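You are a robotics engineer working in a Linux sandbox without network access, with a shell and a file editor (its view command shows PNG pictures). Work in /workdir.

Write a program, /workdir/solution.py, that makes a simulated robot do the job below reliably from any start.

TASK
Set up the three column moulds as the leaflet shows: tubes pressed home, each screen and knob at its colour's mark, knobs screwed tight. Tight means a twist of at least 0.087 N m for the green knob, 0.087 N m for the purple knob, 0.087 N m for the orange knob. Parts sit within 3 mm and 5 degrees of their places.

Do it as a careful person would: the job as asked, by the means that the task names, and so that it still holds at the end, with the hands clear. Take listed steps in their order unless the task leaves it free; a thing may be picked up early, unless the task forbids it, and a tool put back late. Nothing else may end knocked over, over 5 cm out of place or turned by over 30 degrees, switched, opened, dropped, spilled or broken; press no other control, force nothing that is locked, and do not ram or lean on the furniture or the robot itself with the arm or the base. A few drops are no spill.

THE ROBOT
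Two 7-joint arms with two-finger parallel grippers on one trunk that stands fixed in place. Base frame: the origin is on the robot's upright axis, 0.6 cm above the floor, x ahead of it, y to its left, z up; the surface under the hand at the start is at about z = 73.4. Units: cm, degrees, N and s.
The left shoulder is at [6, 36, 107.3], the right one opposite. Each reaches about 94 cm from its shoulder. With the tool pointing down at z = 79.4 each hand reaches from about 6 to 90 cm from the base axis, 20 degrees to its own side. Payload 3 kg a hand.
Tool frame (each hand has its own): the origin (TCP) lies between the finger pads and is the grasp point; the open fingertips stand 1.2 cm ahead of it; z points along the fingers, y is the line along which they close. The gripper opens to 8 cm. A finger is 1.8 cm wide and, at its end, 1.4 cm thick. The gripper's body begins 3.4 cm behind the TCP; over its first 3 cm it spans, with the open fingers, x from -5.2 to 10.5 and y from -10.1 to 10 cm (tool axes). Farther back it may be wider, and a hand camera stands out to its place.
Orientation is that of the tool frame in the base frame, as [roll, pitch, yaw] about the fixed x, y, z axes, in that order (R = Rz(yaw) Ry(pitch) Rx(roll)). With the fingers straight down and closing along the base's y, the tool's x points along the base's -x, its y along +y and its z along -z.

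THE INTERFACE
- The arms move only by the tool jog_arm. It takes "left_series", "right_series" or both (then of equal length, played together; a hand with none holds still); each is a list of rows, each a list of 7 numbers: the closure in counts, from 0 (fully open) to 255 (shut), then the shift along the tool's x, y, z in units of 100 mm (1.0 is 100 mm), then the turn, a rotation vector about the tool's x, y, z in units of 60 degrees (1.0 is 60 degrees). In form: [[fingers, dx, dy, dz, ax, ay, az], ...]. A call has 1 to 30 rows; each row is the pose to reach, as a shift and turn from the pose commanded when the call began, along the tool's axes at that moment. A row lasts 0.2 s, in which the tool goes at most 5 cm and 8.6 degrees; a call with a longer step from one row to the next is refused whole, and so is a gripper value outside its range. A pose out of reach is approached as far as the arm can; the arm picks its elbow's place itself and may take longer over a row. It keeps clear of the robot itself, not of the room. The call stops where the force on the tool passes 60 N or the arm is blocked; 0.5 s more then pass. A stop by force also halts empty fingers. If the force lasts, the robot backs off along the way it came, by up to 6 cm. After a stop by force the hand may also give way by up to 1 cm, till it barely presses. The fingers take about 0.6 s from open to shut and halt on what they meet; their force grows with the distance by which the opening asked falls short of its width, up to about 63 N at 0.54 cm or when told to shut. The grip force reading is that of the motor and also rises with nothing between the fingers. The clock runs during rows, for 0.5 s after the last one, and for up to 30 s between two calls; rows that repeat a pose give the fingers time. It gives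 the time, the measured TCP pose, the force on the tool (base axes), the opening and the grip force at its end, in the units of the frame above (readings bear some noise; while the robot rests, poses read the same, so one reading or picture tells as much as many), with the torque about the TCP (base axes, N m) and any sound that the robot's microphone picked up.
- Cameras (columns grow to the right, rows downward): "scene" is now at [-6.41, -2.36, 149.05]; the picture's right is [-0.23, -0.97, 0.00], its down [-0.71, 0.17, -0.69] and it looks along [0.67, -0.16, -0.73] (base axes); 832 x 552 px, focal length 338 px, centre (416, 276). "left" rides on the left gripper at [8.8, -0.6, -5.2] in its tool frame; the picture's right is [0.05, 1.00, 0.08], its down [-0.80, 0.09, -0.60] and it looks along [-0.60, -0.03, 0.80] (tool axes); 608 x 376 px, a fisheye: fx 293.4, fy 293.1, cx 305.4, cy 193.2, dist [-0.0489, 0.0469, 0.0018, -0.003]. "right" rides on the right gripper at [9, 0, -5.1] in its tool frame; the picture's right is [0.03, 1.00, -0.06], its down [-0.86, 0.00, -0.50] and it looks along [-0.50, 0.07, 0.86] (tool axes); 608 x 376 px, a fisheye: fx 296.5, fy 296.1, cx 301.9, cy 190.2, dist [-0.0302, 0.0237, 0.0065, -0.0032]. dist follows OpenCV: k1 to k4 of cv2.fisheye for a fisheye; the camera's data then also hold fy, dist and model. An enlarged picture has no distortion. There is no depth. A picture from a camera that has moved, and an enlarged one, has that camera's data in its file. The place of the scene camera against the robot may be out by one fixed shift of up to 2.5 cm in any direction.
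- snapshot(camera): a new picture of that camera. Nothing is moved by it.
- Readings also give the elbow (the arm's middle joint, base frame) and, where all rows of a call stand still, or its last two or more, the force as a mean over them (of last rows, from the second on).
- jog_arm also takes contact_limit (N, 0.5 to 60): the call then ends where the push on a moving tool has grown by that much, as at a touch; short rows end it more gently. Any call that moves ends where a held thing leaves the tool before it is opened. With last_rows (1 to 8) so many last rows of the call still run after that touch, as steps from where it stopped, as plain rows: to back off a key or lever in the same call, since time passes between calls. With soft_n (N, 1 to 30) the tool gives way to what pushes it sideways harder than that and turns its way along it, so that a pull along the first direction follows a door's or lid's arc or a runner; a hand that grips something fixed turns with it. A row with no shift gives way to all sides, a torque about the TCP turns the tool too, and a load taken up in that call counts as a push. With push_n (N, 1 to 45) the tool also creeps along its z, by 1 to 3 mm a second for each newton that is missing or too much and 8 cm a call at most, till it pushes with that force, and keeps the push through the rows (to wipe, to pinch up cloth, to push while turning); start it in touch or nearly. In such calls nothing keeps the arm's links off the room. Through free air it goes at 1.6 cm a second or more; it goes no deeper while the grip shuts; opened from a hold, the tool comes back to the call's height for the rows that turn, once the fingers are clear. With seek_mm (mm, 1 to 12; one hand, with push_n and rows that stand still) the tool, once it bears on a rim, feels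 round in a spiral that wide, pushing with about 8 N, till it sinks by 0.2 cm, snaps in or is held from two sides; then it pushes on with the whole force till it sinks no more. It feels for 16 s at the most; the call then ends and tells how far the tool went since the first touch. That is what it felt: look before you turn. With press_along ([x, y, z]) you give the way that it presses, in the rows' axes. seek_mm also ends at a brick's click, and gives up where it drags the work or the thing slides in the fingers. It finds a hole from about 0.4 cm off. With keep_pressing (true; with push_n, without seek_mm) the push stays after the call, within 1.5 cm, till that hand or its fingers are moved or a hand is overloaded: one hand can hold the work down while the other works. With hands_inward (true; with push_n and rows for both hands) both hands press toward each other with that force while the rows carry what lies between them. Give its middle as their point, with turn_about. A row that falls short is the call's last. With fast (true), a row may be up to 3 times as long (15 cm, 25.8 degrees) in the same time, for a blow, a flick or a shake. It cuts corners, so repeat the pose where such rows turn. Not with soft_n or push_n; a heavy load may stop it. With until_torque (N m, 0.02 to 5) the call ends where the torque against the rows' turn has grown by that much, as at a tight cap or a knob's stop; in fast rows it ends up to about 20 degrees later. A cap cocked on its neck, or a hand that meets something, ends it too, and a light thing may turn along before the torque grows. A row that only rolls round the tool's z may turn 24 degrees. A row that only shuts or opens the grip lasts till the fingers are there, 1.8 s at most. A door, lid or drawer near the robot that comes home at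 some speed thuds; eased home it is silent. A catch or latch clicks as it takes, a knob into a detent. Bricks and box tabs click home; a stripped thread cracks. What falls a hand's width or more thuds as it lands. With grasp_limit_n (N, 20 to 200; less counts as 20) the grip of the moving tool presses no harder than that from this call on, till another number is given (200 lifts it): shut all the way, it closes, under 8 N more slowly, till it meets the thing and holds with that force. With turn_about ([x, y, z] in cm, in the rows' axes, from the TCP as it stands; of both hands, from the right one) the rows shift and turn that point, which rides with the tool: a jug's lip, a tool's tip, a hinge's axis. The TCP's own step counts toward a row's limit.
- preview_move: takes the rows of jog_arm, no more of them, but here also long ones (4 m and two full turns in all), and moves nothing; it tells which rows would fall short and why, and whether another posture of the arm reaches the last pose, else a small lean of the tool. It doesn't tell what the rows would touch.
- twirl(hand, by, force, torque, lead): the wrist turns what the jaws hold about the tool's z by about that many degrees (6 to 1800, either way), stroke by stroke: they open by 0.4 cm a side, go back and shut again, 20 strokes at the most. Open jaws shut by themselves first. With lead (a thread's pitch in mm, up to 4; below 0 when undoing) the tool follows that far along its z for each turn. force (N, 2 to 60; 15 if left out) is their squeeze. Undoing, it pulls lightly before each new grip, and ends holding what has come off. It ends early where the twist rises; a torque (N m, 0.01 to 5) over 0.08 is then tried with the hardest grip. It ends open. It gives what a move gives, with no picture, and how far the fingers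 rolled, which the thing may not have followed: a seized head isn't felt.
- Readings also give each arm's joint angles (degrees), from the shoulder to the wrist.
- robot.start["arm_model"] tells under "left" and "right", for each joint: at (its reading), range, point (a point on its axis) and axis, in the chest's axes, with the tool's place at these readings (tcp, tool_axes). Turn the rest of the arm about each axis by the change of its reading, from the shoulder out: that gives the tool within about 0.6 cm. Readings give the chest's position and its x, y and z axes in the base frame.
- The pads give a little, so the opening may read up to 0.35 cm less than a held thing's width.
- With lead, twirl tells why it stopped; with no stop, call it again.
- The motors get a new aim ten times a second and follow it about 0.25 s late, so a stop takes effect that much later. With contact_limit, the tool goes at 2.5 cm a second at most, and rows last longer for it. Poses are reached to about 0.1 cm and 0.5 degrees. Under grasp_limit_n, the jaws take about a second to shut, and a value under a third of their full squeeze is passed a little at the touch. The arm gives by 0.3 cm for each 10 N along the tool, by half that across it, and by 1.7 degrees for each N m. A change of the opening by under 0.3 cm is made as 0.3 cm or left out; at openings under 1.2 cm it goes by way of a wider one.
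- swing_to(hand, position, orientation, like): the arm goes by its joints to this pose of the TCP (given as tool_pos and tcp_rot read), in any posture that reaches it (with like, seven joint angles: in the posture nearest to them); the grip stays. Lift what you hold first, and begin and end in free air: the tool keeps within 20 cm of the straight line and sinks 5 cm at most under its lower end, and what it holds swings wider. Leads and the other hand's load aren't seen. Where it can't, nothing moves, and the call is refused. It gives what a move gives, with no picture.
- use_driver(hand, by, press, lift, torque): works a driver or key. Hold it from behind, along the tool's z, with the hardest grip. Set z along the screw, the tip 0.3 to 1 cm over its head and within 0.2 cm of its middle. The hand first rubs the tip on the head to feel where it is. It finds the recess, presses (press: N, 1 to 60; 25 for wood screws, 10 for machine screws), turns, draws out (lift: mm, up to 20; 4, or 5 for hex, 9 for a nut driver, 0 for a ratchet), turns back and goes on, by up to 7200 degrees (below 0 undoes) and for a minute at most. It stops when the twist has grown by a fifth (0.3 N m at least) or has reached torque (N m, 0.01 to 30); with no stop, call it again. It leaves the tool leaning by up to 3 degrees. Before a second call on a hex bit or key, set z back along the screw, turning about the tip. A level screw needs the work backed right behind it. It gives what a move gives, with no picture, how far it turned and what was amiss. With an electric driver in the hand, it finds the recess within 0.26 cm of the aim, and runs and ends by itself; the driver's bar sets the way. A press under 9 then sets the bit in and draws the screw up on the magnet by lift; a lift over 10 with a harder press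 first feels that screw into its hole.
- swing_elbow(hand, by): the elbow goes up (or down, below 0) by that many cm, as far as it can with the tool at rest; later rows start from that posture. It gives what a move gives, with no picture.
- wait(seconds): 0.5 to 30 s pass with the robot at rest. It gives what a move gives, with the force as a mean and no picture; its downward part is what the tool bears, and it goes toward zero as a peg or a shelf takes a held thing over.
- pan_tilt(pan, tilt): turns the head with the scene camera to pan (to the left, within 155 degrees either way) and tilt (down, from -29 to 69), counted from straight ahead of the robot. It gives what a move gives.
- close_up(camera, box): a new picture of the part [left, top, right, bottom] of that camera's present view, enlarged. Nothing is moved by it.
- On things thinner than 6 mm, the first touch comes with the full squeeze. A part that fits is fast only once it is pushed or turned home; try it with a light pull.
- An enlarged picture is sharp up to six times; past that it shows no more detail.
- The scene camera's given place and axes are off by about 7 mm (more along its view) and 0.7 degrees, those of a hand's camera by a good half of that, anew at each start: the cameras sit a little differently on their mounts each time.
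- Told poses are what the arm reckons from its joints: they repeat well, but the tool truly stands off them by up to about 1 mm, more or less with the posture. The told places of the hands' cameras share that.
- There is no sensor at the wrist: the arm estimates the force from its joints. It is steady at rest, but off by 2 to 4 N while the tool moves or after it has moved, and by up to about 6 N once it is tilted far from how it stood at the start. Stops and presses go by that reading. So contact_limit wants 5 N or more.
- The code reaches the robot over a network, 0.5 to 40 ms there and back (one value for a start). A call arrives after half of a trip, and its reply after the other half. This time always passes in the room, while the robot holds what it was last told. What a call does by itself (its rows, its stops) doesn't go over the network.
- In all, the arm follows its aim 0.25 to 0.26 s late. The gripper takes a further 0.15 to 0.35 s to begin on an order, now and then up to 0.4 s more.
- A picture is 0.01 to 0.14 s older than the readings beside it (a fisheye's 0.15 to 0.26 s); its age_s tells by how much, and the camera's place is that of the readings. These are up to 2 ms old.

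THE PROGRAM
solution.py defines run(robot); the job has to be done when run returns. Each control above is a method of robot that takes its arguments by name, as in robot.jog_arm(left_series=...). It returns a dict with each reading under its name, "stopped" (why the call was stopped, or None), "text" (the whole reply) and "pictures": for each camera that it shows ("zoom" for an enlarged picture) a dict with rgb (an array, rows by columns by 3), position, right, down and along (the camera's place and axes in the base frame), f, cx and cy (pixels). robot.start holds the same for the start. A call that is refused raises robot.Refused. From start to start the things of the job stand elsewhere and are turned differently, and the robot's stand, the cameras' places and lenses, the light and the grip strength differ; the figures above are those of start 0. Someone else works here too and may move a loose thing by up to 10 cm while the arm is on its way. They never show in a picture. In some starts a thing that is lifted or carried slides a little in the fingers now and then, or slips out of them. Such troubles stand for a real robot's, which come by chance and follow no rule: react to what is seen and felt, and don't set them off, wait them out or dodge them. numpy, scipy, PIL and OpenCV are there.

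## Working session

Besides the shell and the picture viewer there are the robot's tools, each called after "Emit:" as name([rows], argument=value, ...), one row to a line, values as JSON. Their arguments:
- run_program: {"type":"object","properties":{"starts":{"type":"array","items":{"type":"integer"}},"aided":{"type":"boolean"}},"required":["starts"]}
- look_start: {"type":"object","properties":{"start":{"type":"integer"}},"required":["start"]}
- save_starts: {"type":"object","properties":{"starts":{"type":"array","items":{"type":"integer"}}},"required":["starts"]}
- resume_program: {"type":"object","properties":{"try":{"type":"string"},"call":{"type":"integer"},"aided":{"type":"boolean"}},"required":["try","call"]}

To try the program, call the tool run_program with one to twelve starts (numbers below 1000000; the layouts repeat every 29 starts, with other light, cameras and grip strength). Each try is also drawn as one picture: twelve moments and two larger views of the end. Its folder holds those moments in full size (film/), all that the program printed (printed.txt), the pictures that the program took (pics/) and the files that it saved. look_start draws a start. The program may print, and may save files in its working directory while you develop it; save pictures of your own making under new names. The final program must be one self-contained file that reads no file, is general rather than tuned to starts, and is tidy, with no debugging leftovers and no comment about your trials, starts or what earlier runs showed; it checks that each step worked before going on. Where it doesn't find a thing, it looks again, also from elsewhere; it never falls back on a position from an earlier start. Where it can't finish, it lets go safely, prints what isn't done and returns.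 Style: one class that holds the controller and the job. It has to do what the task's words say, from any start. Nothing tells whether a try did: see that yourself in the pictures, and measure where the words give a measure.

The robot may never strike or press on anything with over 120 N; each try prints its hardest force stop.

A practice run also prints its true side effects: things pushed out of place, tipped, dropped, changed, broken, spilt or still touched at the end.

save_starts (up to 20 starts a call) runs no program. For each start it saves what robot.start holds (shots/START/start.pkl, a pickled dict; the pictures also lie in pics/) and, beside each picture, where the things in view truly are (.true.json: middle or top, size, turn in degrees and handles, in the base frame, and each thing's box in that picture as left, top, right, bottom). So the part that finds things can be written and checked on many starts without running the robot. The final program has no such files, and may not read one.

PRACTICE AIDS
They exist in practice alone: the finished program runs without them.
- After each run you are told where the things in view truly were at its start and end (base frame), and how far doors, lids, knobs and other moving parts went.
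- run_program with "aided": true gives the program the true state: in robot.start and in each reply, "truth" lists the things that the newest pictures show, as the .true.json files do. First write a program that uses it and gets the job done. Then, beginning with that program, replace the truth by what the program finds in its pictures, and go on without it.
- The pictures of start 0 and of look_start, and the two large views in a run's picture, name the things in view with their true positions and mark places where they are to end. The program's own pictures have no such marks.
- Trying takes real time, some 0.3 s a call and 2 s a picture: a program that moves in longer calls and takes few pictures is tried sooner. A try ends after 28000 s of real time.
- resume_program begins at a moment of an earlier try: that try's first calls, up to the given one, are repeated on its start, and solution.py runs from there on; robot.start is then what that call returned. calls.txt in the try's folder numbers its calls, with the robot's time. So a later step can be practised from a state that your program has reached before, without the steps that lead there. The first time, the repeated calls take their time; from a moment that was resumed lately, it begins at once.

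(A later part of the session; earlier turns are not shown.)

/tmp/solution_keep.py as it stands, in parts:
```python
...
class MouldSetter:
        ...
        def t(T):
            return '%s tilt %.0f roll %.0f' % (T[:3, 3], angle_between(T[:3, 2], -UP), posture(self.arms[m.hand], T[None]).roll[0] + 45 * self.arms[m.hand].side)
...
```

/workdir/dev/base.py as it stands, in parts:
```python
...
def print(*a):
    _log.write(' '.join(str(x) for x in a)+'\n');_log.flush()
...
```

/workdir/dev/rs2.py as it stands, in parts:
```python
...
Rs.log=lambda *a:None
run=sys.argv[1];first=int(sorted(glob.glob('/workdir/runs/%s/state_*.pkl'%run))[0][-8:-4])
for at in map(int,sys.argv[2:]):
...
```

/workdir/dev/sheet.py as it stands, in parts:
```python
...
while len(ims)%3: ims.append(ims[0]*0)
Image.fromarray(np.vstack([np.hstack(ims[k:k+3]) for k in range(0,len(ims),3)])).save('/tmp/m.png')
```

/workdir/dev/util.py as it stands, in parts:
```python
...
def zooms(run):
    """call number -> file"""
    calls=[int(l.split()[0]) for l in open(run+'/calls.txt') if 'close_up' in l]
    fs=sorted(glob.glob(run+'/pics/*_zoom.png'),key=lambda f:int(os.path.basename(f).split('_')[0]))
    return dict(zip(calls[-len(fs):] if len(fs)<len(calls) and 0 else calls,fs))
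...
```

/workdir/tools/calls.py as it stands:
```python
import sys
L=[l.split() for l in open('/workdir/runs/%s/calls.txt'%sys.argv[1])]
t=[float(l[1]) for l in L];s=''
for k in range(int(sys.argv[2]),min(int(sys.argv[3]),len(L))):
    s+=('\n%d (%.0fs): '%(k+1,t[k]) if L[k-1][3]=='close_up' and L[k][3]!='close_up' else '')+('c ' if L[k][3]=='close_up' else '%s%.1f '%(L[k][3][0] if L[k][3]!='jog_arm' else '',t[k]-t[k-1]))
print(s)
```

Emit:
run_program(starts=[131,5003,8191,20011,31416,65537,140002,333333,424242,600001,815005,987654])

```text
start 131: the program ran to its end; ended at 1357 s after 875 calls; force stops 0; side effects: none; picture: runs/050_start131/film.png
truly, at the start (base frame, cm): end cup middle [63.9, 5.6, 76.1], turned -68.0 degrees; green screen middle [66.9, -55.6, 82.6], turned -95.0 degrees; centring guide middle [57.4, -30.0, 75.8], turned -122.0 degrees; end cup middle [74.8, 1.5, 76.1], turned -103.0 degrees; purple screen middle [89.6, -41.1, 82.6], turned -140.0 degrees; centring guide middle [86.8, 2.6, 75.8], turned -145.0 degrees; end cup middle [70.2, -44.5, 76.1], turned -68.0 degrees; orange screen middle [60.6, -52.1, 82.6], turned -122.0 degrees; centring guide middle [82.1, -41.5, 75.8], turned -83.0 degrees; clear tube middle [63.2, 18.7, 80.2], turned -92.0 degrees; green knob middle [66.9, -21.3, 76.0], turned -91.0 degrees; clear tube middle [71.8, 22.6, 80.2], turned -128.0 degrees; purple knob middle [56.0, -22.8, 76.0], turned -119.0 degrees; clear tube middle [81.4, 19.3, 80.2], turned -90.0 degrees; orange knob middle [63.2, -16.9, 76.0], turned -90.0 degrees
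truly, at the end (base frame, cm): end cup middle [78.8, -8.5, 77.6], turned 150.0 degrees; green screen middle [78.7, -8.5, 84.5], turned -19.0 degrees; centring guide middle [78.3, -17.7, 87.7], turned 163.0 degrees; end cup middle [78.0, -27.1, 77.6], turned -27.0 degrees; purple screen middle [78.3, -17.7, 84.5], turned -68.0 degrees; centring guide middle [78.7, -8.5, 87.7], turned 165.0 degrees; end cup middle [78.3, -17.8, 77.6], turned -117.0 degrees; orange screen middle [77.9, -27.0, 84.5], turned -46.0 degrees; centring guide middle [77.9, -27.1, 87.7], turned 79.0 degrees; clear tube middle [78.3, -17.8, 82.2], turned 174.0 degrees; green knob middle [78.7, -8.5, 92.5], turned 84.0 degrees; clear tube middle [78.8, -8.5, 82.2], turned 94.0 degrees; purple knob middle [78.3, -17.7, 92.5], turned 47.0 degrees; clear tube middle [78.0, -27.1, 82.2], turned 12.0 degrees; orange knob middle [77.9, -27.0, 92.5], turned 101.0 degrees
Looking again: the cup slipped out of the fingers.
Looking again: the tube slipped out of the fingers.
The purple knob is tight, with a twist of about 0.24 N m.
The orange knob is tight, with a twist of about 0.24 N m.
The green knob is tight, with a twist of about 0.21 N m.
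All three moulds are set up.

start 5003: the program ran to its end; ended at 1362 s after 884 calls; force stops 0; side effects: none; picture: runs/050_start5003/film.png
truly, at the start (base frame, cm): end cup middle [63.9, 5.6, 76.1], turned -68.0 degrees; green screen middle [66.9, -55.6, 82.6], turned -95.0 degrees; centring guide middle [57.4, -30.0, 75.8], turned -122.0 degrees; end cup middle [74.8, 1.5, 76.1], turned -103.0 degrees; purple screen middle [89.6, -41.1, 82.6], turned -140.0 degrees; centring guide middle [86.8, 2.6, 75.8], turned -145.0 degrees; end cup middle [70.2, -44.5, 76.1], turned -68.0 degrees; orange screen middle [60.6, -52.1, 82.6], turned -122.0 degrees; centring guide middle [82.1, -41.5, 75.8], turned -83.0 degrees; clear tube middle [63.2, 18.7, 80.2], turned -92.0 degrees; green knob middle [66.9, -21.3, 76.0], turned -91.0 degrees; clear tube middle [71.8, 22.6, 80.2], turned -128.0 degrees; purple knob middle [56.0, -22.8, 76.0], turned -119.0 degrees; clear tube middle [81.4, 19.3, 80.2], turned -90.0 degrees; orange knob middle [63.2, -16.9, 76.0], turned -90.0 degrees
truly, at the end (base frame, cm): end cup middle [78.7, -8.4, 77.6], turned -97.0 degrees; green screen middle [78.6, -8.4, 84.5], turned -22.0 degrees; centring guide middle [78.3, -17.7, 87.7], turned -153.0 degrees; end cup middle [78.0, -27.1, 77.6], turned -162.0 degrees; purple screen middle [78.3, -17.7, 84.5], turned -58.0 degrees; centring guide middle [78.7, -8.4, 87.7], turned -103.0 degrees; end cup middle [78.4, -17.8, 77.6], turned -72.0 degrees; orange screen middle [77.9, -27.0, 84.5], turned -58.0 degrees; centring guide middle [77.9, -27.1, 87.7], turned -58.0 degrees; clear tube middle [78.7, -8.4, 82.2], turned -134.0 degrees; green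 knob middle [78.6, -8.4, 92.5], turned 83.0 degrees; clear tube middle [78.0, -27.1, 82.2], turned 167.0 degrees; purple knob middle [78.3, -17.7, 92.5], turned 48.0 degrees; clear tube middle [78.4, -17.8, 82.2], turned -153.0 degrees; orange knob middle [77.9, -27.0, 92.5], turned 89.0 degrees
The purple knob is tight, with a twist of about 0.30 N m.
The orange knob is tight, with a twist of about 0.22 N m.
The green knob is tight, with a twist of about 0.20 N m.
All three moulds are set up.

start 8191: the program ran to its end; ended at 1310 s after 832 calls; force stops 0; side effects: none; picture: runs/050_start8191/film.png
truly, at the start (base frame, cm): end cup middle [87.5, -5.7, 75.3], turned -86.0 degrees; green screen middle [68.9, -55.9, 82.0], turned -77.0 degrees; centring guide middle [56.8, -38.9, 75.0], turned -112.0 degrees; end cup middle [60.6, -21.7, 75.3], turned -113.0 degrees; purple screen middle [88.7, -63.1, 82.0], turned -87.0 degrees; centring guide middle [76.8, -48.4, 75.0], turned -125.0 degrees; end cup middle [64.8, -47.3, 75.3], turned -121.0 degrees; orange screen middle [61.2, -61.0, 82.0], turned -106.0 degrees; centring guide middle [60.7, -8.4, 75.0], turned -90.0 degrees; clear tube middle [63.6, 12.9, 79.6], turned -105.0 degrees; green knob middle [65.5, -28.8, 75.2], turned -89.0 degrees; clear tube middle [72.1, 10.1, 79.6], turned -61.0 degrees; purple knob middle [70.6, -5.4, 75.2], turned -94.0 degrees; clear tube middle [90.2, 4.9, 79.6], turned -57.0 degrees; orange knob middle [58.1, -31.1, 75.2], turned -103.0 degrees; cross divider middle [71.7, 50.5, 76.5], turned -96.0 degrees
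truly, at the end (base frame, cm): end cup middle [76.2, -26.4, 76.8], turned 91.0 degrees; green screen middle [77.2, -16.7, 84.0], turned 86.0 degrees; centring guide middle [76.1, -26.4, 87.3], turned -119.0 degrees; end cup middle [77.3, -16.8, 76.8], turned -110.0 degrees; purple screen middle [76.1, -26.4, 84.0], turned 83.0 degrees; centring guide middle [75.1, -35.9, 87.3], turned -66.0 degrees; end cup middle [75.2, -35.9, 76.8], turned -101.0 degrees; orange screen middle [75.1, -35.8, 84.0], turned 46.0 degrees; centring guide middle [77.2, -16.8, 87.3], turned -116.0 degrees; clear tube middle [77.3, -16.8, 81.6], turned -138.0 degrees; green knob middle [77.2, -16.7, 92.2], turned 73.0 degrees; clear tube middle [75.2, -35.9, 81.6], turned -111.0 degrees; purple knob middle [76.1, -26.4, 92.2], turned -5.0 degrees; clear tube middle [76.2, -26.4, 81.6], turned -119.0 degrees; orange knob middle [75.1, -35.8, 92.2], turned 29.0 degrees
The orange knob is tight, with a twist of about 0.18 N m.
The green knob is tight, with a twist of about 0.21 N m.
The purple knob is tight, with a twist of about 0.16 N m.
All three moulds are set up.

start 20011: the program ran to its end; ended at 1585 s after 1023 calls; force stops 0; side effects: none; picture: runs/050_start20011/film.png
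truly, at the start (base frame, cm): end cup middle [62.9, 4.6, 75.0], turned -106.0 degrees; green screen middle [79.5, -43.7, 81.5], turned -117.0 degrees; centring guide middle [67.4, -26.6, 74.7], turned -63.0 degrees; end cup middle [85.0, -32.3, 75.0], turned -96.0 degrees; purple screen middle [75.0, -52.9, 81.5], turned -85.0 degrees; centring guide middle [74.4, -39.2, 74.7], turned -81.0 degrees; end cup middle [74.5, 4.4, 75.0], turned -90.0 degrees; orange screen middle [95.2, -41.7, 81.5], turned -39.0 degrees; centring guide middle [81.8, 5.1, 74.7], turned -86.0 degrees; clear tube middle [62.9, 19.6, 79.2], turned -73.0 degrees; green knob middle [66.0, -18.7, 75.0], turned -113.0 degrees; clear tube middle [65.3, 13.7, 79.2], turned -98.0 degrees; purple knob middle [63.0, -10.9, 75.0], turned -69.0 degrees; clear tube middle [81.6, 14.9, 79.2], turned -124.0 degrees; orange knob middle [71.6, -6.7, 75.0], turned -129.0 degrees
truly, at the end (base frame, cm): end cup middle [82.8, -23.9, 76.5], turned -178.0 degrees; green screen middle [81.8, -5.2, 83.5], turned -13.0 degrees; centring guide middle [82.3, -14.5, 86.6], turned 130.0 degrees; end cup middle [82.3, -14.6, 76.5], turned 2.0 degrees; purple screen middle [82.4, -14.5, 83.5], turned -23.0 degrees; centring guide middle [82.9, -23.9, 86.6], turned -108.0 degrees; end cup middle [81.9, -5.2, 76.5], turned -162.0 degrees; orange screen middle [82.9, -23.9, 83.5], turned 11.0 degrees; centring guide middle [81.8, -5.2, 86.6], turned -140.0 degrees; clear tube middle [82.3, -14.6, 81.2], turned 37.0 degrees; green knob middle [81.8, -5.2, 91.4], turned 90.0 degrees; clear tube middle [82.8, -23.9, 81.2], turned 162.0 degrees; purple knob middle [82.4, -14.5, 91.4], turned 60.0 degrees; clear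 tube middle [81.9, -5.2, 81.2], turned 153.0 degrees; orange knob middle [82.9, -23.9, 91.4], turned 13.0 degrees
The orange knob is tight, with a twist of about 0.19 N m.
The purple knob is tight, with a twist of about 0.17 N m.
The green knob is tight, with a twist of about 0.26 N m.
All three moulds are set up.

start 31416: the program ran to its end; ended at 1756 s after 1225 calls; force stops 0; side effects: none; picture: runs/050_start31416/film.png
truly, at the start (base frame, cm): end cup middle [62.0, -38.8, 74.7], turned -108.0 degrees; green screen middle [72.9, -55.2, 81.7], turned -115.0 degrees; centring guide middle [59.0, -27.3, 74.4], turned -107.0 degrees; end cup middle [71.9, -46.0, 74.7], turned -94.0 degrees; purple screen middle [87.0, -52.7, 81.7], turned -95.0 degrees; centring guide middle [81.1, -41.5, 74.4], turned -127.0 degrees; end cup middle [67.5, -9.7, 74.7], turned -98.0 degrees; orange screen middle [63.6, -57.1, 81.7], turned -45.0 degrees; centring guide middle [82.6, 3.9, 74.4], turned -86.0 degrees; clear tube middle [61.4, 13.0, 79.2], turned -147.0 degrees; green knob middle [65.4, -0.4, 74.7], turned -86.0 degrees; clear tube middle [76.9, 20.0, 79.2], turned -91.0 degrees; purple knob middle [74.3, 5.2, 74.7], turned -125.0 degrees; clear tube middle [82.4, 15.7, 79.2], turned -82.0 degrees; orange knob middle [59.6, -19.5, 74.7], turned -108.0 degrees
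truly, at the end (base frame, cm): end cup middle [79.9, -17.8, 76.3], turned -101.0 degrees; green screen middle [80.1, -7.6, 83.8], turned -126.0 degrees; centring guide middle [79.8, -17.8, 87.2], turned -113.0 degrees; end cup middle [80.1, -7.7, 76.3], turned -53.0 degrees; purple screen middle [79.8, -17.8, 83.8], turned -172.0 degrees; centring guide middle [79.5, -27.8, 87.2], turned -151.0 degrees; end cup middle [79.6, -27.8, 76.3], turned -125.0 degrees; orange screen middle [79.5, -27.8, 83.8], turned -136.0 degrees; centring guide middle [80.0, -7.6, 87.2], turned -96.0 degrees; clear tube middle [79.6, -27.8, 81.3], turned 164.0 degrees; green knob middle [80.1, -7.6, 92.3], turned 159.0 degrees; clear tube middle [80.1, -7.7, 81.3], turned -141.0 degrees; purple knob middle [79.8, -17.8, 92.3], turned 16.0 degrees; clear tube middle [79.9, -17.8, 81.3], turned -135.0 degrees; orange knob middle [79.5, -27.8, 92.3], turned 64.0 degrees
Looking again: the tube slipped out of the fingers.
The orange knob is tight, with a twist of about 0.12 N m.
The green knob is tight, with a twist of about 0.13 N m.
The purple knob is tight, with a twist of about 0.14 N m.
All three moulds are set up.

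start 65537: the program ran to its end; ended at 1542 s after 1021 calls; force stops 0; side effects: none; picture: runs/050_start65537/film.png
truly, at the start (base frame, cm): end cup middle [61.5, 10.2, 74.7], turned -82.0 degrees; green screen middle [82.4, -41.9, 81.6], turned -66.0 degrees; centring guide middle [87.7, 14.6, 74.4], turned -119.0 degrees; end cup middle [71.3, 6.6, 74.7], turned -98.0 degrees; purple screen middle [73.7, -45.9, 81.6], turned -96.0 degrees; centring guide middle [79.8, -34.5, 74.4], turned -76.0 degrees; end cup middle [86.1, -29.7, 74.7], turned -108.0 degrees; orange screen middle [65.1, -51.1, 81.6], turned -121.0 degrees; centring guide middle [65.6, -35.5, 74.4], turned -78.0 degrees; clear tube middle [57.8, 20.2, 79.1], turned -44.0 degrees; green knob middle [58.6, -10.2, 74.7], turned -78.0 degrees; clear tube middle [69.4, 22.1, 79.1], turned -86.0 degrees; purple knob middle [70.0, -0.5, 74.7], turned -119.0 degrees; clear tube middle [83.6, 26.5, 79.1], turned -118.0 degrees; orange knob middle [67.8, -22.1, 74.7], turned -115.0 degrees
truly, at the end (base frame, cm): end cup middle [80.7, -11.5, 76.3], turned -150.0 degrees; green screen middle [79.8, -1.5, 83.7], turned 177.0 degrees; centring guide middle [79.8, -1.5, 87.1], turned -173.0 degrees; end cup middle [79.8, -1.6, 76.3], turned -29.0 degrees; purple screen middle [80.7, -11.4, 83.7], turned 35.0 degrees; centring guide middle [80.7, -11.4, 87.1], turned -79.0 degrees; end cup middle [81.4, -21.4, 76.3], turned -73.0 degrees; orange screen middle [81.3, -21.4, 83.7], turned 7.0 degrees; centring guide middle [81.3, -21.4, 87.1], turned -68.0 degrees; clear tube middle [80.7, -11.5, 81.2], turned -76.0 degrees; green knob middle [79.8, -1.5, 92.2],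 turned -160.0 degrees; clear tube middle [81.4, -21.4, 81.2], turned -119.0 degrees; purple knob middle [80.7, -11.4, 92.2], turned 72.0 degrees; clear tube middle [79.8, -1.6, 81.2], turned -150.0 degrees; orange knob middle [81.3, -21.4, 92.2], turned 37.0 degrees; cross divider middle [61.5, 63.1, 75.8], turned -85.0 degrees
The orange knob is tight, with a twist of about 0.14 N m.
The purple knob is tight, with a twist of about 0.18 N m.
The green knob is tight, with a twist of about 0.16 N m.
All three moulds are set up.

start 140002: the program ran to its end; ended at 1427 s after 915 calls; force stops 0; side effects: none; picture: runs/050_start140002/film.png
truly, at the start (base frame, cm): end cup middle [75.8, 7.5, 75.2], turned -85.0 degrees; green screen middle [71.7, -52.8, 81.7], turned -79.0 degrees; centring guide middle [64.8, 2.9, 74.9], turned -113.0 degrees; end cup middle [67.9, -30.8, 75.2], turned -106.0 degrees; purple screen middle [56.8, -50.3, 81.7], turned -125.0 degrees; centring guide middle [67.8, -42.4, 74.9], turned -105.0 degrees; end cup middle [84.3, 7.3, 75.2], turned -84.0 degrees; orange screen middle [90.5, -42.5, 81.7], turned -105.0 degrees; centring guide middle [81.6, -39.0, 74.9], turned -114.0 degrees; clear tube middle [60.3, 16.1, 79.4], turned -75.0 degrees; green knob middle [61.3, -27.3, 75.1], turned -104.0 degrees; clear tube middle [72.8, 16.2, 79.4], turned -108.0 degrees; purple knob middle [56.0, -20.9, 75.1], turned -78.0 degrees; clear tube middle [79.0, 22.2, 79.4], turned -122.0 degrees; orange knob middle [64.1, -21.2, 75.1], turned -60.0 degrees; cross divider middle [68.8, 58.3, 76.6], turned -91.0 degrees
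truly, at the end (base frame, cm): end cup middle [80.7, -27.3, 76.7], turned 133.0 degrees; green screen middle [80.9, -8.4, 83.7], turned 20.0 degrees; centring guide middle [80.6, -27.2, 86.9], turned 122.0 degrees; end cup middle [80.7, -17.9, 76.7], turned -114.0 degrees; purple screen middle [80.6, -17.9, 83.7], turned -57.0 degrees; centring guide middle [80.7, -17.8, 86.9], turned -97.0 degrees; end cup middle [81.0, -8.5, 76.7], turned -132.0 degrees; orange screen middle [80.6, -27.2, 83.7], turned -50.0 degrees; centring guide middle [80.9, -8.4, 86.9], turned -147.0 degrees; clear tube middle [80.7, -17.9, 81.4], turned -119.0 degrees; green knob middle [80.9, -8.4, 91.7], turned 83.0 degrees; clear tube middle [80.7, -27.3, 81.4], turned 122.0 degrees; purple knob middle [80.6, -17.9, 91.7], turned 60.0 degrees; clear tube middle [81.0, -8.5, 81.4], turned -154.0 degrees; orange knob middle [80.6, -27.2, 91.7], turned 69.0 degrees
The purple knob is tight, with a twist of about 0.19 N m.
The orange knob is tight, with a twist of about 0.25 N m.
Looking again: the knob is not where it was seen.
The green knob is tight, with a twist of about 0.20 N m.
All three moulds are set up.

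start 333333: the program ran to its end; ended at 1331 s after 869 calls; force stops 0; side effects: none; picture: runs/050_start333333/film.png
truly, at the start (base frame, cm): end cup middle [59.1, -6.7, 75.6], turned -139.0 degrees; green screen middle [76.7, 6.9, 82.4], turned -108.0 degrees; centring guide middle [55.4, -42.7, 75.3], turned -109.0 degrees; end cup middle [71.0, -7.2, 75.6], turned -86.0 degrees; purple screen middle [61.1, 12.1, 82.4], turned -98.0 degrees; centring guide middle [86.0, -39.3, 75.3], turned -94.0 degrees; end cup middle [64.4, -47.8, 75.6], turned -63.0 degrees; orange screen middle [86.8, -48.4, 82.4], turned -67.0 degrees; centring guide middle [58.2, -17.7, 75.3], turned -98.0 degrees; clear tube middle [50.4, -57.8, 80.0], turned -82.0 degrees; green knob middle [56.1, -33.5, 75.5], turned -87.0 degrees; clear tube middle [68.2, -58.7, 80.0], turned -90.0 degrees; purple knob middle [82.8, -5.8, 75.5], turned -125.0 degrees; clear tube middle [86.0, 2.9, 80.0], turned -108.0 degrees; orange knob middle [62.0, -31.7, 75.5], turned -49.0 degrees; cross divider middle [71.8, 50.9, 76.8], turned -97.0 degrees
truly, at the end (base frame, cm): end cup middle [77.1, -16.2, 77.1], turned -170.0 degrees; green screen middle [77.0, -16.2, 84.5], turned 33.0 degrees; centring guide middle [74.6, -35.8, 87.8], turned -119.0 degrees; end cup middle [74.7, -35.9, 77.1], turned -166.0 degrees; purple screen middle [75.9, -26.0, 84.5], turned 7.0 degrees; centring guide middle [75.9, -26.0, 87.8], turned 104.0 degrees; end cup middle [76.0, -26.0, 77.1], turned -30.0 degrees; orange screen middle [74.6, -35.8, 84.5], turned 88.0 degrees; centring guide middle [77.0, -16.2, 87.8], turned -125.0 degrees; clear tube middle [74.7, -35.9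, 82.1], turned -96.0 degrees; green knob middle [77.0, -16.2, 92.9], turned 71.0 degrees; clear tube middle [77.1, -16.2, 82.1], turned -75.0 degrees; purple knob middle [75.9, -26.0, 92.9], turned 18.0 degrees; clear tube middle [76.0, -26.0, 82.1], turned -143.0 degrees; orange knob middle [74.6, -35.8, 92.9], turned 98.0 degrees
The orange knob is tight, with a twist of about 0.25 N m.
The green knob is tight, with a twist of about 0.23 N m.
The purple knob is tight, with a twist of about 0.23 N m.
All three moulds are set up.

start 424242: the program ran to its end; ended at 1665 s after 1091 calls; force stops 0; side effects: none; picture: runs/050_start424242/film.png
truly, at the start (base frame, cm): end cup middle [62.9, 4.6, 75.0], turned -106.0 degrees; green screen middle [79.5, -43.7, 81.5], turned -117.0 degrees; centring guide middle [67.4, -26.6, 74.7], turned -63.0 degrees; end cup middle [85.0, -32.3, 75.0], turned -96.0 degrees; purple screen middle [75.0, -52.9, 81.5], turned -85.0 degrees; centring guide middle [74.4, -39.2, 74.7], turned -81.0 degrees; end cup middle [74.5, 4.4, 75.0], turned -90.0 degrees; orange screen middle [95.2, -41.7, 81.5], turned -39.0 degrees; centring guide middle [81.8, 5.1, 74.7], turned -86.0 degrees; clear tube middle [62.9, 19.6, 79.2], turned -73.0 degrees; green knob middle [66.0, -18.7, 75.0], turned -113.0 degrees; clear tube middle [65.3, 13.7, 79.2], turned -98.0 degrees; purple knob middle [63.0, -10.9, 75.0], turned -69.0 degrees; clear tube middle [81.6, 14.9, 79.2], turned -124.0 degrees; orange knob middle [71.6, -6.7, 75.0], turned -129.0 degrees
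truly, at the end (base frame, cm): end cup middle [82.8, -23.9, 76.5], turned -180.0 degrees; green screen middle [81.9, -5.1, 83.5], turned 65.0 degrees; centring guide middle [82.3, -14.5, 86.6], turned -116.0 degrees; end cup middle [82.3, -14.6, 76.5], turned -137.0 degrees; purple screen middle [82.3, -14.5, 83.5], turned -27.0 degrees; centring guide middle [82.7, -23.9, 86.6], turned -97.0 degrees; end cup middle [81.9, -5.2, 76.5], turned 137.0 degrees; orange screen middle [82.7, -23.9, 83.5], turned 48.0 degrees; centring guide middle [81.8, -5.1, 86.6], turned 176.0 degrees; clear tube middle [82.3, -14.6, 81.2], turned 154.0 degrees; green knob middle [81.9, -5.1, 91.4], turned 164.0 degrees; clear tube middle [82.8, -23.9, 81.2], turned 173.0 degrees; purple knob middle [82.3, -14.5, 91.4], turned 63.0 degrees; clear tube middle [81.9, -5.2, 81.2], turned 131.0 degrees; orange knob middle [82.7, -23.9, 91.4], turned 13.0 degrees
Looking again: the tube slipped out of the fingers.
Looking again: the screen slipped out of the fingers.
The orange knob is tight, with a twist of about 0.23 N m.
The purple knob is tight, with a twist of about 0.20 N m.
Looking again: the knob is not where it was seen.
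The green knob is tight, with a twist of about 0.22 N m.
All three moulds are set up.

start 600001: the program ran to its end; ended at 1344 s after 863 calls; force stops 0; side effects: none; picture: runs/050_start600001/film.png
truly, at the start (base frame, cm): end cup middle [60.4, -41.9, 76.3], turned -75.0 degrees; green screen middle [70.4, -57.3, 83.6], turned -125.0 degrees; centring guide middle [66.6, -5.7, 75.9], turned -99.0 degrees; end cup middle [81.7, -39.4, 76.3], turned -48.0 degrees; purple screen middle [63.2, -50.4, 83.6], turned -47.0 degrees; centring guide middle [86.6, 0.3, 75.9], turned -90.0 degrees; end cup middle [63.0, 5.2, 76.3], turned -99.0 degrees; orange screen middle [83.9, -52.0, 83.6], turned -80.0 degrees; centring guide middle [70.6, -38.7, 75.9], turned -75.0 degrees; clear tube middle [63.4, 14.8, 81.0], turned -86.0 degrees; green knob middle [57.6, -24.1, 76.2], turned -98.0 degrees; clear tube middle [74.0, 12.3, 81.0], turned -82.0 degrees; purple knob middle [69.1, -32.7, 76.2], turned -116.0 degrees; clear tube middle [79.4, 19.7, 81.0], turned -72.0 degrees; orange knob middle [60.3, -9.4, 76.2], turned -95.0 degrees
truly, at the end (base frame, cm): end cup middle [79.0, -7.6, 78.0], turned -23.0 degrees; green screen middle [79.1, -7.6, 85.8], turned -1.0 degrees; centring guide middle [79.0, -18.1, 89.4], turned -112.0 degrees; end cup middle [79.0, -18.2, 78.0], turned -76.0 degrees; purple screen middle [79.0, -18.1, 85.8], turned 75.0 degrees; centring guide middle [79.0, -28.7, 89.4], turned 17.0 degrees; end cup middle [79.0, -28.8, 78.0], turned -171.0 degrees; orange screen middle [79.0, -28.7, 85.8], turned 46.0 degrees; centring guide middle [79.1, -7.6, 89.4], turned -107.0 degrees; clear tube middle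 [79.0, -7.6, 83.2], turned -109.0 degrees; green knob middle [79.1, -7.6, 94.8], turned 45.0 degrees; clear tube middle [79.0, -18.2, 83.2], turned -105.0 degrees; purple knob middle [79.0, -18.1, 94.8], turned 31.0 degrees; clear tube middle [79.0, -28.8, 83.2], turned -118.0 degrees; orange knob middle [79.0, -28.7, 94.8], turned 21.0 degrees
Looking again: the fingers met something on the way to the guide.
The orange knob is tight, with a twist of about 0.23 N m.
The green knob is tight, with a twist of about 0.21 N m.
The purple knob is tight, with a twist of about 0.22 N m.
All three moulds are set up.

start 815005: the program ran to its end; ended at 1487 s after 934 calls; force stops 0; side effects: none; picture: runs/050_start815005/film.png
truly, at the start (base frame, cm): end cup middle [63.9, -1.6, 74.6], turned -90.0 degrees; green screen middle [79.7, -50.3, 81.8], turned -113.0 degrees; centring guide middle [76.1, 6.6, 74.3], turned -134.0 degrees; end cup middle [64.8, 10.7, 74.6], turned -68.0 degrees; purple screen middle [56.8, -48.9, 81.8], turned -53.0 degrees; centring guide middle [77.5, -38.1, 74.3], turned -79.0 degrees; end cup middle [62.2, -33.3, 74.6], turned -117.0 degrees; orange screen middle [94.0, -49.9, 81.8], turned -78.0 degrees; centring guide middle [90.2, -34.0, 74.3], turned -114.0 degrees; clear tube middle [60.4, 20.5, 79.2], turned -122.0 degrees; green knob middle [58.3, -13.0, 74.5], turned -59.0 degrees; clear tube middle [73.1, 17.0, 79.2], turned -89.0 degrees; purple knob middle [68.5, -11.8, 74.5], turned -111.0 degrees; clear tube middle [83.0, 19.5, 79.2], turned -76.0 degrees; orange knob middle [66.2, -23.5, 74.5], turned -64.0 degrees
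truly, at the end (base frame, cm): end cup middle [79.9, -15.6, 76.2], turned 45.0 degrees; green screen middle [79.6, -5.1, 84.0], turned -73.0 degrees; centring guide middle [79.6, -5.2, 87.5], turned -63.0 degrees; end cup middle [79.7, -5.2, 76.2], turned -9.0 degrees; purple screen middle [80.0, -15.6, 84.0], turned -48.0 degrees; centring guide middle [80.0, -25.9, 87.5], turned 22.0 degrees; end cup middle [79.9, -25.9, 76.2], turned 4.0 degrees; orange screen middle [80.0, -25.8, 84.0], turned -70.0 degrees; centring guide middle [80.0, -15.6, 87.5], turned -95.0 degrees; clear tube middle [79.9, -15.6, 81.4], turned 18.0 degrees; green knob middle [79.6, -5.1, 92.8], turned 108.0 degrees; clear tube middle [79.9, -25.9, 81.4], turned 0.0 degrees; purple knob middle [80.0, -15.6, 92.8], turned 36.0 degrees; clear tube middle [79.7, -5.2, 81.4], turned 3.0 degrees; orange knob middle [80.0, -25.8, 92.8], turned 64.0 degrees
The orange knob is tight, with a twist of about 0.22 N m.
The purple knob is tight, with a twist of about 0.17 N m.
The green knob is tight, with a twist of about 0.18 N m.
All three moulds are set up.

start 987654: the program ran to its end; ended at 1643 s after 996 calls; force stops 0; side effects: cm tube1 on the floor; picture: runs/050_start987654/film.png
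truly, at the start (base frame, cm): end cup middle [62.9, 4.6, 75.0], turned -106.0 degrees; green screen middle [79.5, -43.7, 81.5], turned -117.0 degrees; centring guide middle [67.4, -26.6, 74.7], turned -63.0 degrees; end cup middle [85.0, -32.3, 75.0], turned -96.0 degrees; purple screen middle [75.0, -52.9, 81.5], turned -85.0 degrees; centring guide middle [74.4, -39.2, 74.7], turned -81.0 degrees; end cup middle [74.5, 4.4, 75.0], turned -90.0 degrees; orange screen middle [95.2, -41.7, 81.5], turned -39.0 degrees; centring guide middle [81.8, 5.1, 74.7], turned -86.0 degrees; clear tube middle [62.9, 19.6, 79.2], turned -73.0 degrees; green knob middle [66.0, -18.7, 75.0], turned -113.0 degrees; clear tube middle [65.3, 13.7, 79.2], turned -98.0 degrees; purple knob middle [63.0, -10.9, 75.0], turned -69.0 degrees; clear tube middle [81.6, 14.9, 79.2], turned -124.0 degrees; orange knob middle [71.6, -6.7, 75.0], turned -129.0 degrees
truly, at the end (base frame, cm): end cup middle [82.7, -24.0, 76.5], turned -79.0 degrees; green screen middle [81.9, -5.1, 83.5], turned -110.0 degrees; centring guide middle [81.9, -5.2, 86.6], turned -28.0 degrees; end cup middle [81.9, -5.2, 76.5], turned -22.0 degrees; purple screen middle [69.9, -60.9, 81.5], turned -84.0 degrees; centring guide middle [82.7, -24.0, 86.6], turned -24.0 degrees; end cup middle [82.2, -14.6, 76.5], turned -117.0 degrees; orange screen middle [82.7, -24.0, 83.5], turned 18.0 degrees; centring guide middle [81.8, 5.1, 74.7], turned -86.0 degrees; clear tube middle [82.7, -24.0, 81.2], turned -67.0 degrees; green knob middle [81.9, -5.1, 91.4], turned 70.0 degrees; clear tube middle [12.7, -59.5, 2.2], turned -67.0 degrees; purple knob middle [63.0, -10.9, 75.0], turned -69.0 degrees; clear tube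 middle [81.9, -5.2, 81.2], turned -96.0 degrees; orange knob middle [82.7, -24.0, 91.4], turned 13.0 degrees
Looking again: the cup is not where it was seen.
Looking again: the tube slipped out of the fingers.
Looking again: the tube is not where it was seen.
Looking again: the tube is not where it was seen.
Looking again: the tube is not where it was seen.
Looking again: the tube is not where it was seen.
Looking again: there is no clear way to take a tube.
Looking again: there is no clear way to take a tube.
Looking again: there is no clear way to take a tube.
The orange knob is tight, with a twist of about 0.18 N m.
The green knob is tight, with a twist of about 0.19 N m.
Not done: the purple mould lacks its tube, screen, guide, knob.
```

```bash
cd /workdir; python3 tools/calls.py 050_start987654 140 420 | cut -c1-200; python3 tools/calls.py 050_start600001 50 480 | grep -n "c c c" | cut -c1-200
```

```text
c 
142 (246s): 1.4 2.3 1.0 2.5 w1.1 c 
148 (260s): 7.1 3.8 w1.0 c 
152 (266s): 1.1 1.0 3.7 1.0 0.9 1.6 1.3 1.3 0.9 1.2 2.5 4.9 c c c c c c c c c c c c c c 
178 (302s): 13.6 w1.0 c 
181 (305s): 2.8 w1.1 c 
184 (309s): 2.8 w1.1 c 
187 (316s): 5.5 3.1 w1.0 c 
191 (324s): 3.7 3.7 w1.1 c 
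195 (336s): 7.0 3.1 w1.1 c 
199 (341s): 1.1 1.0 3.7 1.0 0.9 1.9 1.4 3.6 w1.0 c 
209 (357s): 1.4 3.1 1.3 0.9 1.0 1.1 2.5 w1.1 c 
218 (373s): 5.2 3.1 3.2 2.9 w1.1 c 
224 (384s): 1.1 1.0 3.5 1.0 0.9 1.6 1.3 1.9 w1.1 c 
234 (398s): 1.4 1.0 3.1 1.2 1.0 0.9 1.0 0.9 1.0 1.5 2.6 w1.0 c 
247 (422s): 8.4 4.1 4.7 w1.1 c 
252 (433s): 1.1 1.0 3.7 1.0 0.9 1.7 1.4 4.6 w1.0 c 
262 (450s): 2.1 1.5 1.4 2.5 w1.1 c 
268 (462s): 5.7 3.0 w1.0 c 
272 (468s): 1.2 1.1 2.5 4.4 4.0 c c c c c c c c c c 
287 (493s): 12.9 w1.0 c 
290 (497s): 3.0 w1.1 c 
293 (501s): 2.9 w1.0 c 
296 (510s): 7.3 w1.0 c 
299 (512s): 1.2 0.9 3.6 1.5 1.5 3.0 w1.0 c 
307 (525s): 1.6 1.8 0.9 2.5 w1.1 c 
313 (538s): 6.9 3.6 3.3 w1.1 c 
318 (547s): 1.0 1.0 2.5 3.4 3.1 c c c c c c c c c c 
333 (576s): 17.3 3.1 w1.0 c 
337 (581s): 1.0 1.4 2.5 5.4 c c c c c c c c c c 
351 (610s): 19.4 w1.0 c 
354 (613s): 1.1 0.9 3.6 1.7 1.4 1.5 w1.0 c 
362 (625s): 1.7 1.8 1.2 2.5 w1.1 c 
368 (639s): 7.6 w1.0 c 
371 (641s): 1.1 0.9 2.6 5.3 c c c c c c c c c c 
385 (664s): 12.9 w1.1 c 
388 (668s): 3.0 w1.0 c 
391 (672s): 2.9 w1.0 c 
394 (678s): 5.5 3.0 w1.0 c 
398 (686s): 3.9 3.9 w1.0 c 
402 (696s): 5.0 0.7 2.6 3.7 c c c c c c c c c c 
416 (716s): 12.6 w1.0 c 
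419 (720s): 3.0 w1.0 
1:c c c 
36:302 (516s): 1.1 0.9 3.8 1.1 0.9 0.7 2.5 4.6 c c c c c c c c 
```

```bash
cd /workdir/dev && python3 - <<'EOF'
from util import *
ims=[]
for run,calls in (('050_start987654',[151,169,170,171,172,174,175,271]),('050_start600001',[301,310,311,312])):
    z=zooms('/workdir/runs/'+run)
    for c in calls:
        im=Image.open(z[c]).convert('RGB');im.thumbnail((440,300));b=np.zeros((300,440,3),np.uint8);a=np.array(im);b[:a.shape[0],:a.shape[1]]=a;cv2.putText(b,run[9:]+' '+str(c),(3,18),0,.6,(255,0,0),2);ims.append(b)
Image.fromarray(np.vstack([np.hstack(ims[k:k+4]) for k in range(0,12,4)])).save('/tmp/m.png')
EOF
```

```text
(no output)
```

View /tmp/m.png

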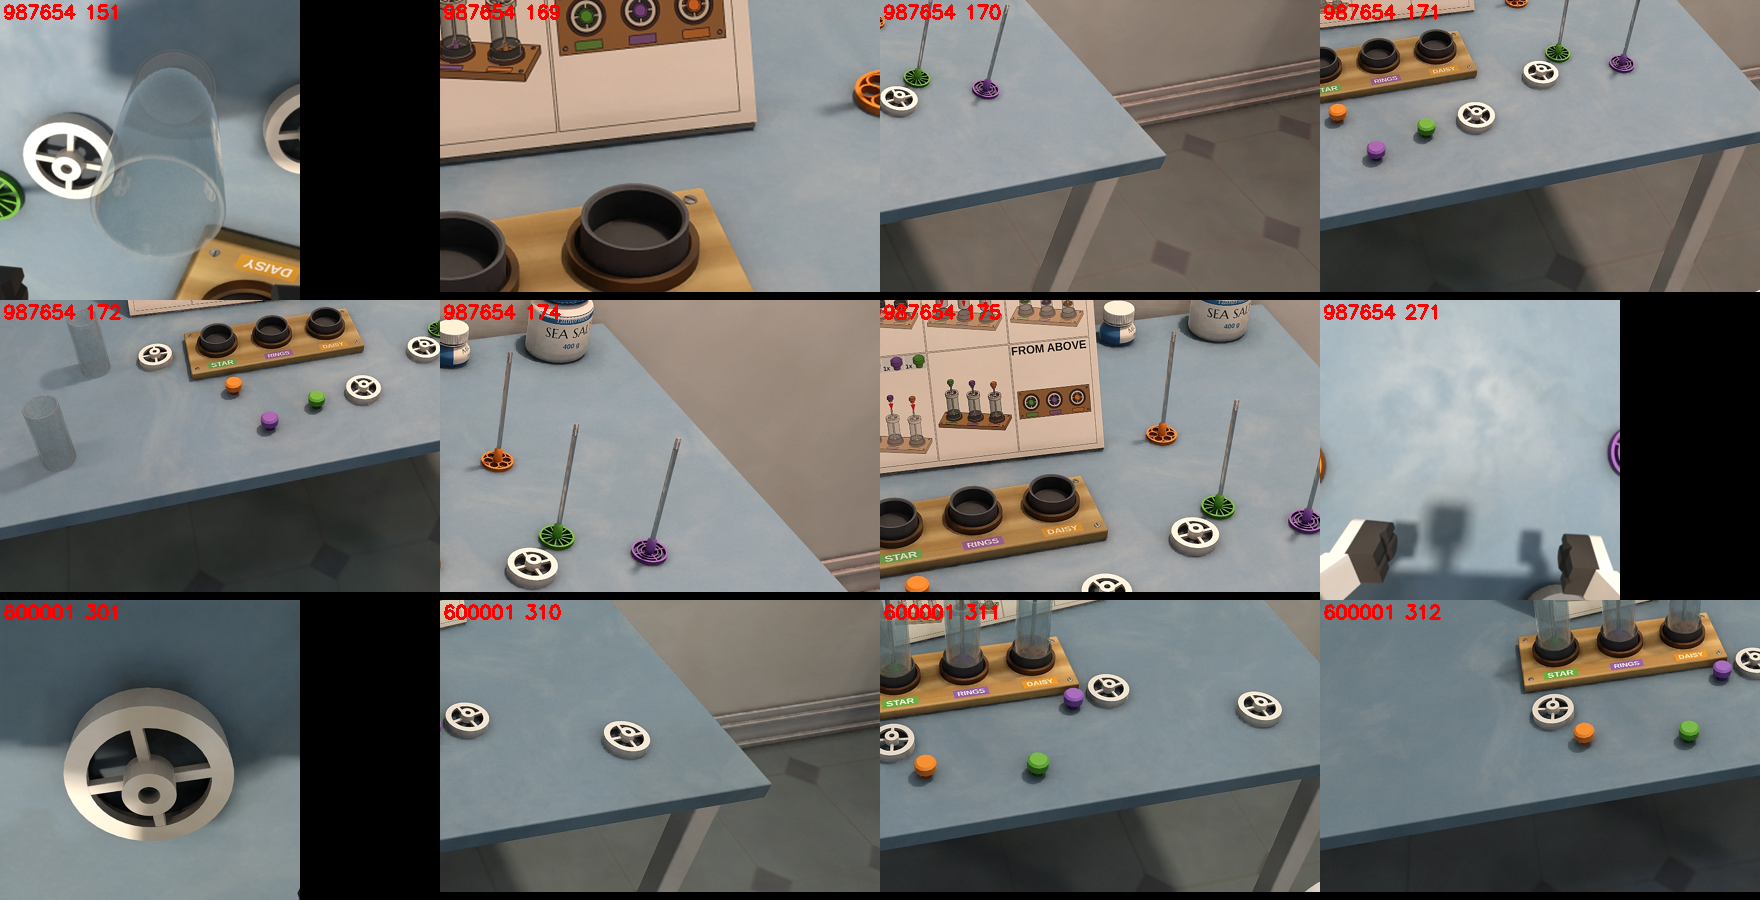

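```bash
cd /workdir && md5sum solution.py bak/solution_050.py && wc -l solution.py && python3 -c "import ast;t=ast.parse(open('solution.py').read());print([(type(n).__name__,n.name) for n in t.body if isinstance(n,(ast.ClassDef,ast.FunctionDef))])" && grep -nE "open\(|truth|pickle|imwrite|\.save\(|np\.load" solution.py; ls -d tries/* 2>/dev/null | tail -13
```

```text
210803ba3aecf98e42260280cfbcaa7e  solution.py
210803ba3aecf98e42260280cfbcaa7e  bak/solution_050.py
1573 solution.py
[('ClassDef', 'Setback'), ('FunctionDef', 'frame'), ('FunctionDef', 'apply'), ('FunctionDef', 'raised'), ('FunctionDef', 'unit'), ('FunctionDef', 'angle_between'), ('FunctionDef', 'tilt_of'), ('FunctionDef', 'turn_onto'), ('FunctionDef', 'wrapped'), ('FunctionDef', 'turn_of'), ('FunctionDef', 'grid'), ('FunctionDef', 'span'), ('FunctionDef', 'circle'), ('FunctionDef', 'scaled_shape'), ('FunctionDef', 'told_pose'), ('FunctionDef', 'picture_box'), ('FunctionDef', 'make_view'), ('FunctionDef', 'project'), ('FunctionDef', 'in_picture'), ('FunctionDef', 'sample'), ('FunctionDef', 'tone_at'), ('FunctionDef', 'hue_match'), ('FunctionDef', 'hidden'), ('FunctionDef', 'outline'), ('FunctionDef', 'visible_outline'), ('FunctionDef', 'pixels_and_normals'), ('FunctionDef', 'edge_field'), ('FunctionDef', 'match'), ('FunctionDef', 'peaks'), ('FunctionDef', 'edges_near'), ('FunctionDef', 'fit'), ('FunctionDef', 'fit_pose'), ('FunctionDef', 'locate'), ('FunctionDef', 'colour_of'), ('FunctionDef', 'lying_poses'), ('FunctionDef', 'table_spread'), ('FunctionDef', 'find_parts'), ('FunctionDef', 'is_convincing'), ('FunctionDef', 'axis_of'), ('FunctionDef', 'overlaps'), ('FunctionDef', 'ring_poses'), ('FunctionDef', 'find_plate'), ('FunctionDef', 'calibrate'), ('FunctionDef', 'map_table'), ('FunctionDef', 'in_work_area'),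 ('FunctionDef', 'read_arm'), ('FunctionDef', 'posture'), ('FunctionDef', 'easy_angles'), ('FunctionDef', 'within_reach'), ('FunctionDef', 'pointing'), ('FunctionDef', 'surface'), ('FunctionDef', 'finger_boxes'), ('FunctionDef', 'part_boxes'), ('FunctionDef', 'box_distance'), ('FunctionDef', 'lowest'), ('FunctionDef', 'room'), ('FunctionDef', 'grasp_poses'), ('FunctionDef', 'grasps_for'), ('FunctionDef', 'leave_top_free'), ('FunctionDef', 'stances'), ('FunctionDef', 'straight'), ('FunctionDef', 'sweep'), ('FunctionDef', 'route'), ('FunctionDef', 'first_roomy'), ('FunctionDef', 'other_hand'), ('FunctionDef', 'column_of'), ('FunctionDef', 'next_kind'), ('FunctionDef', 'fits'), ('ClassDef', 'MouldSetter'), ('FunctionDef', 'run')]
```

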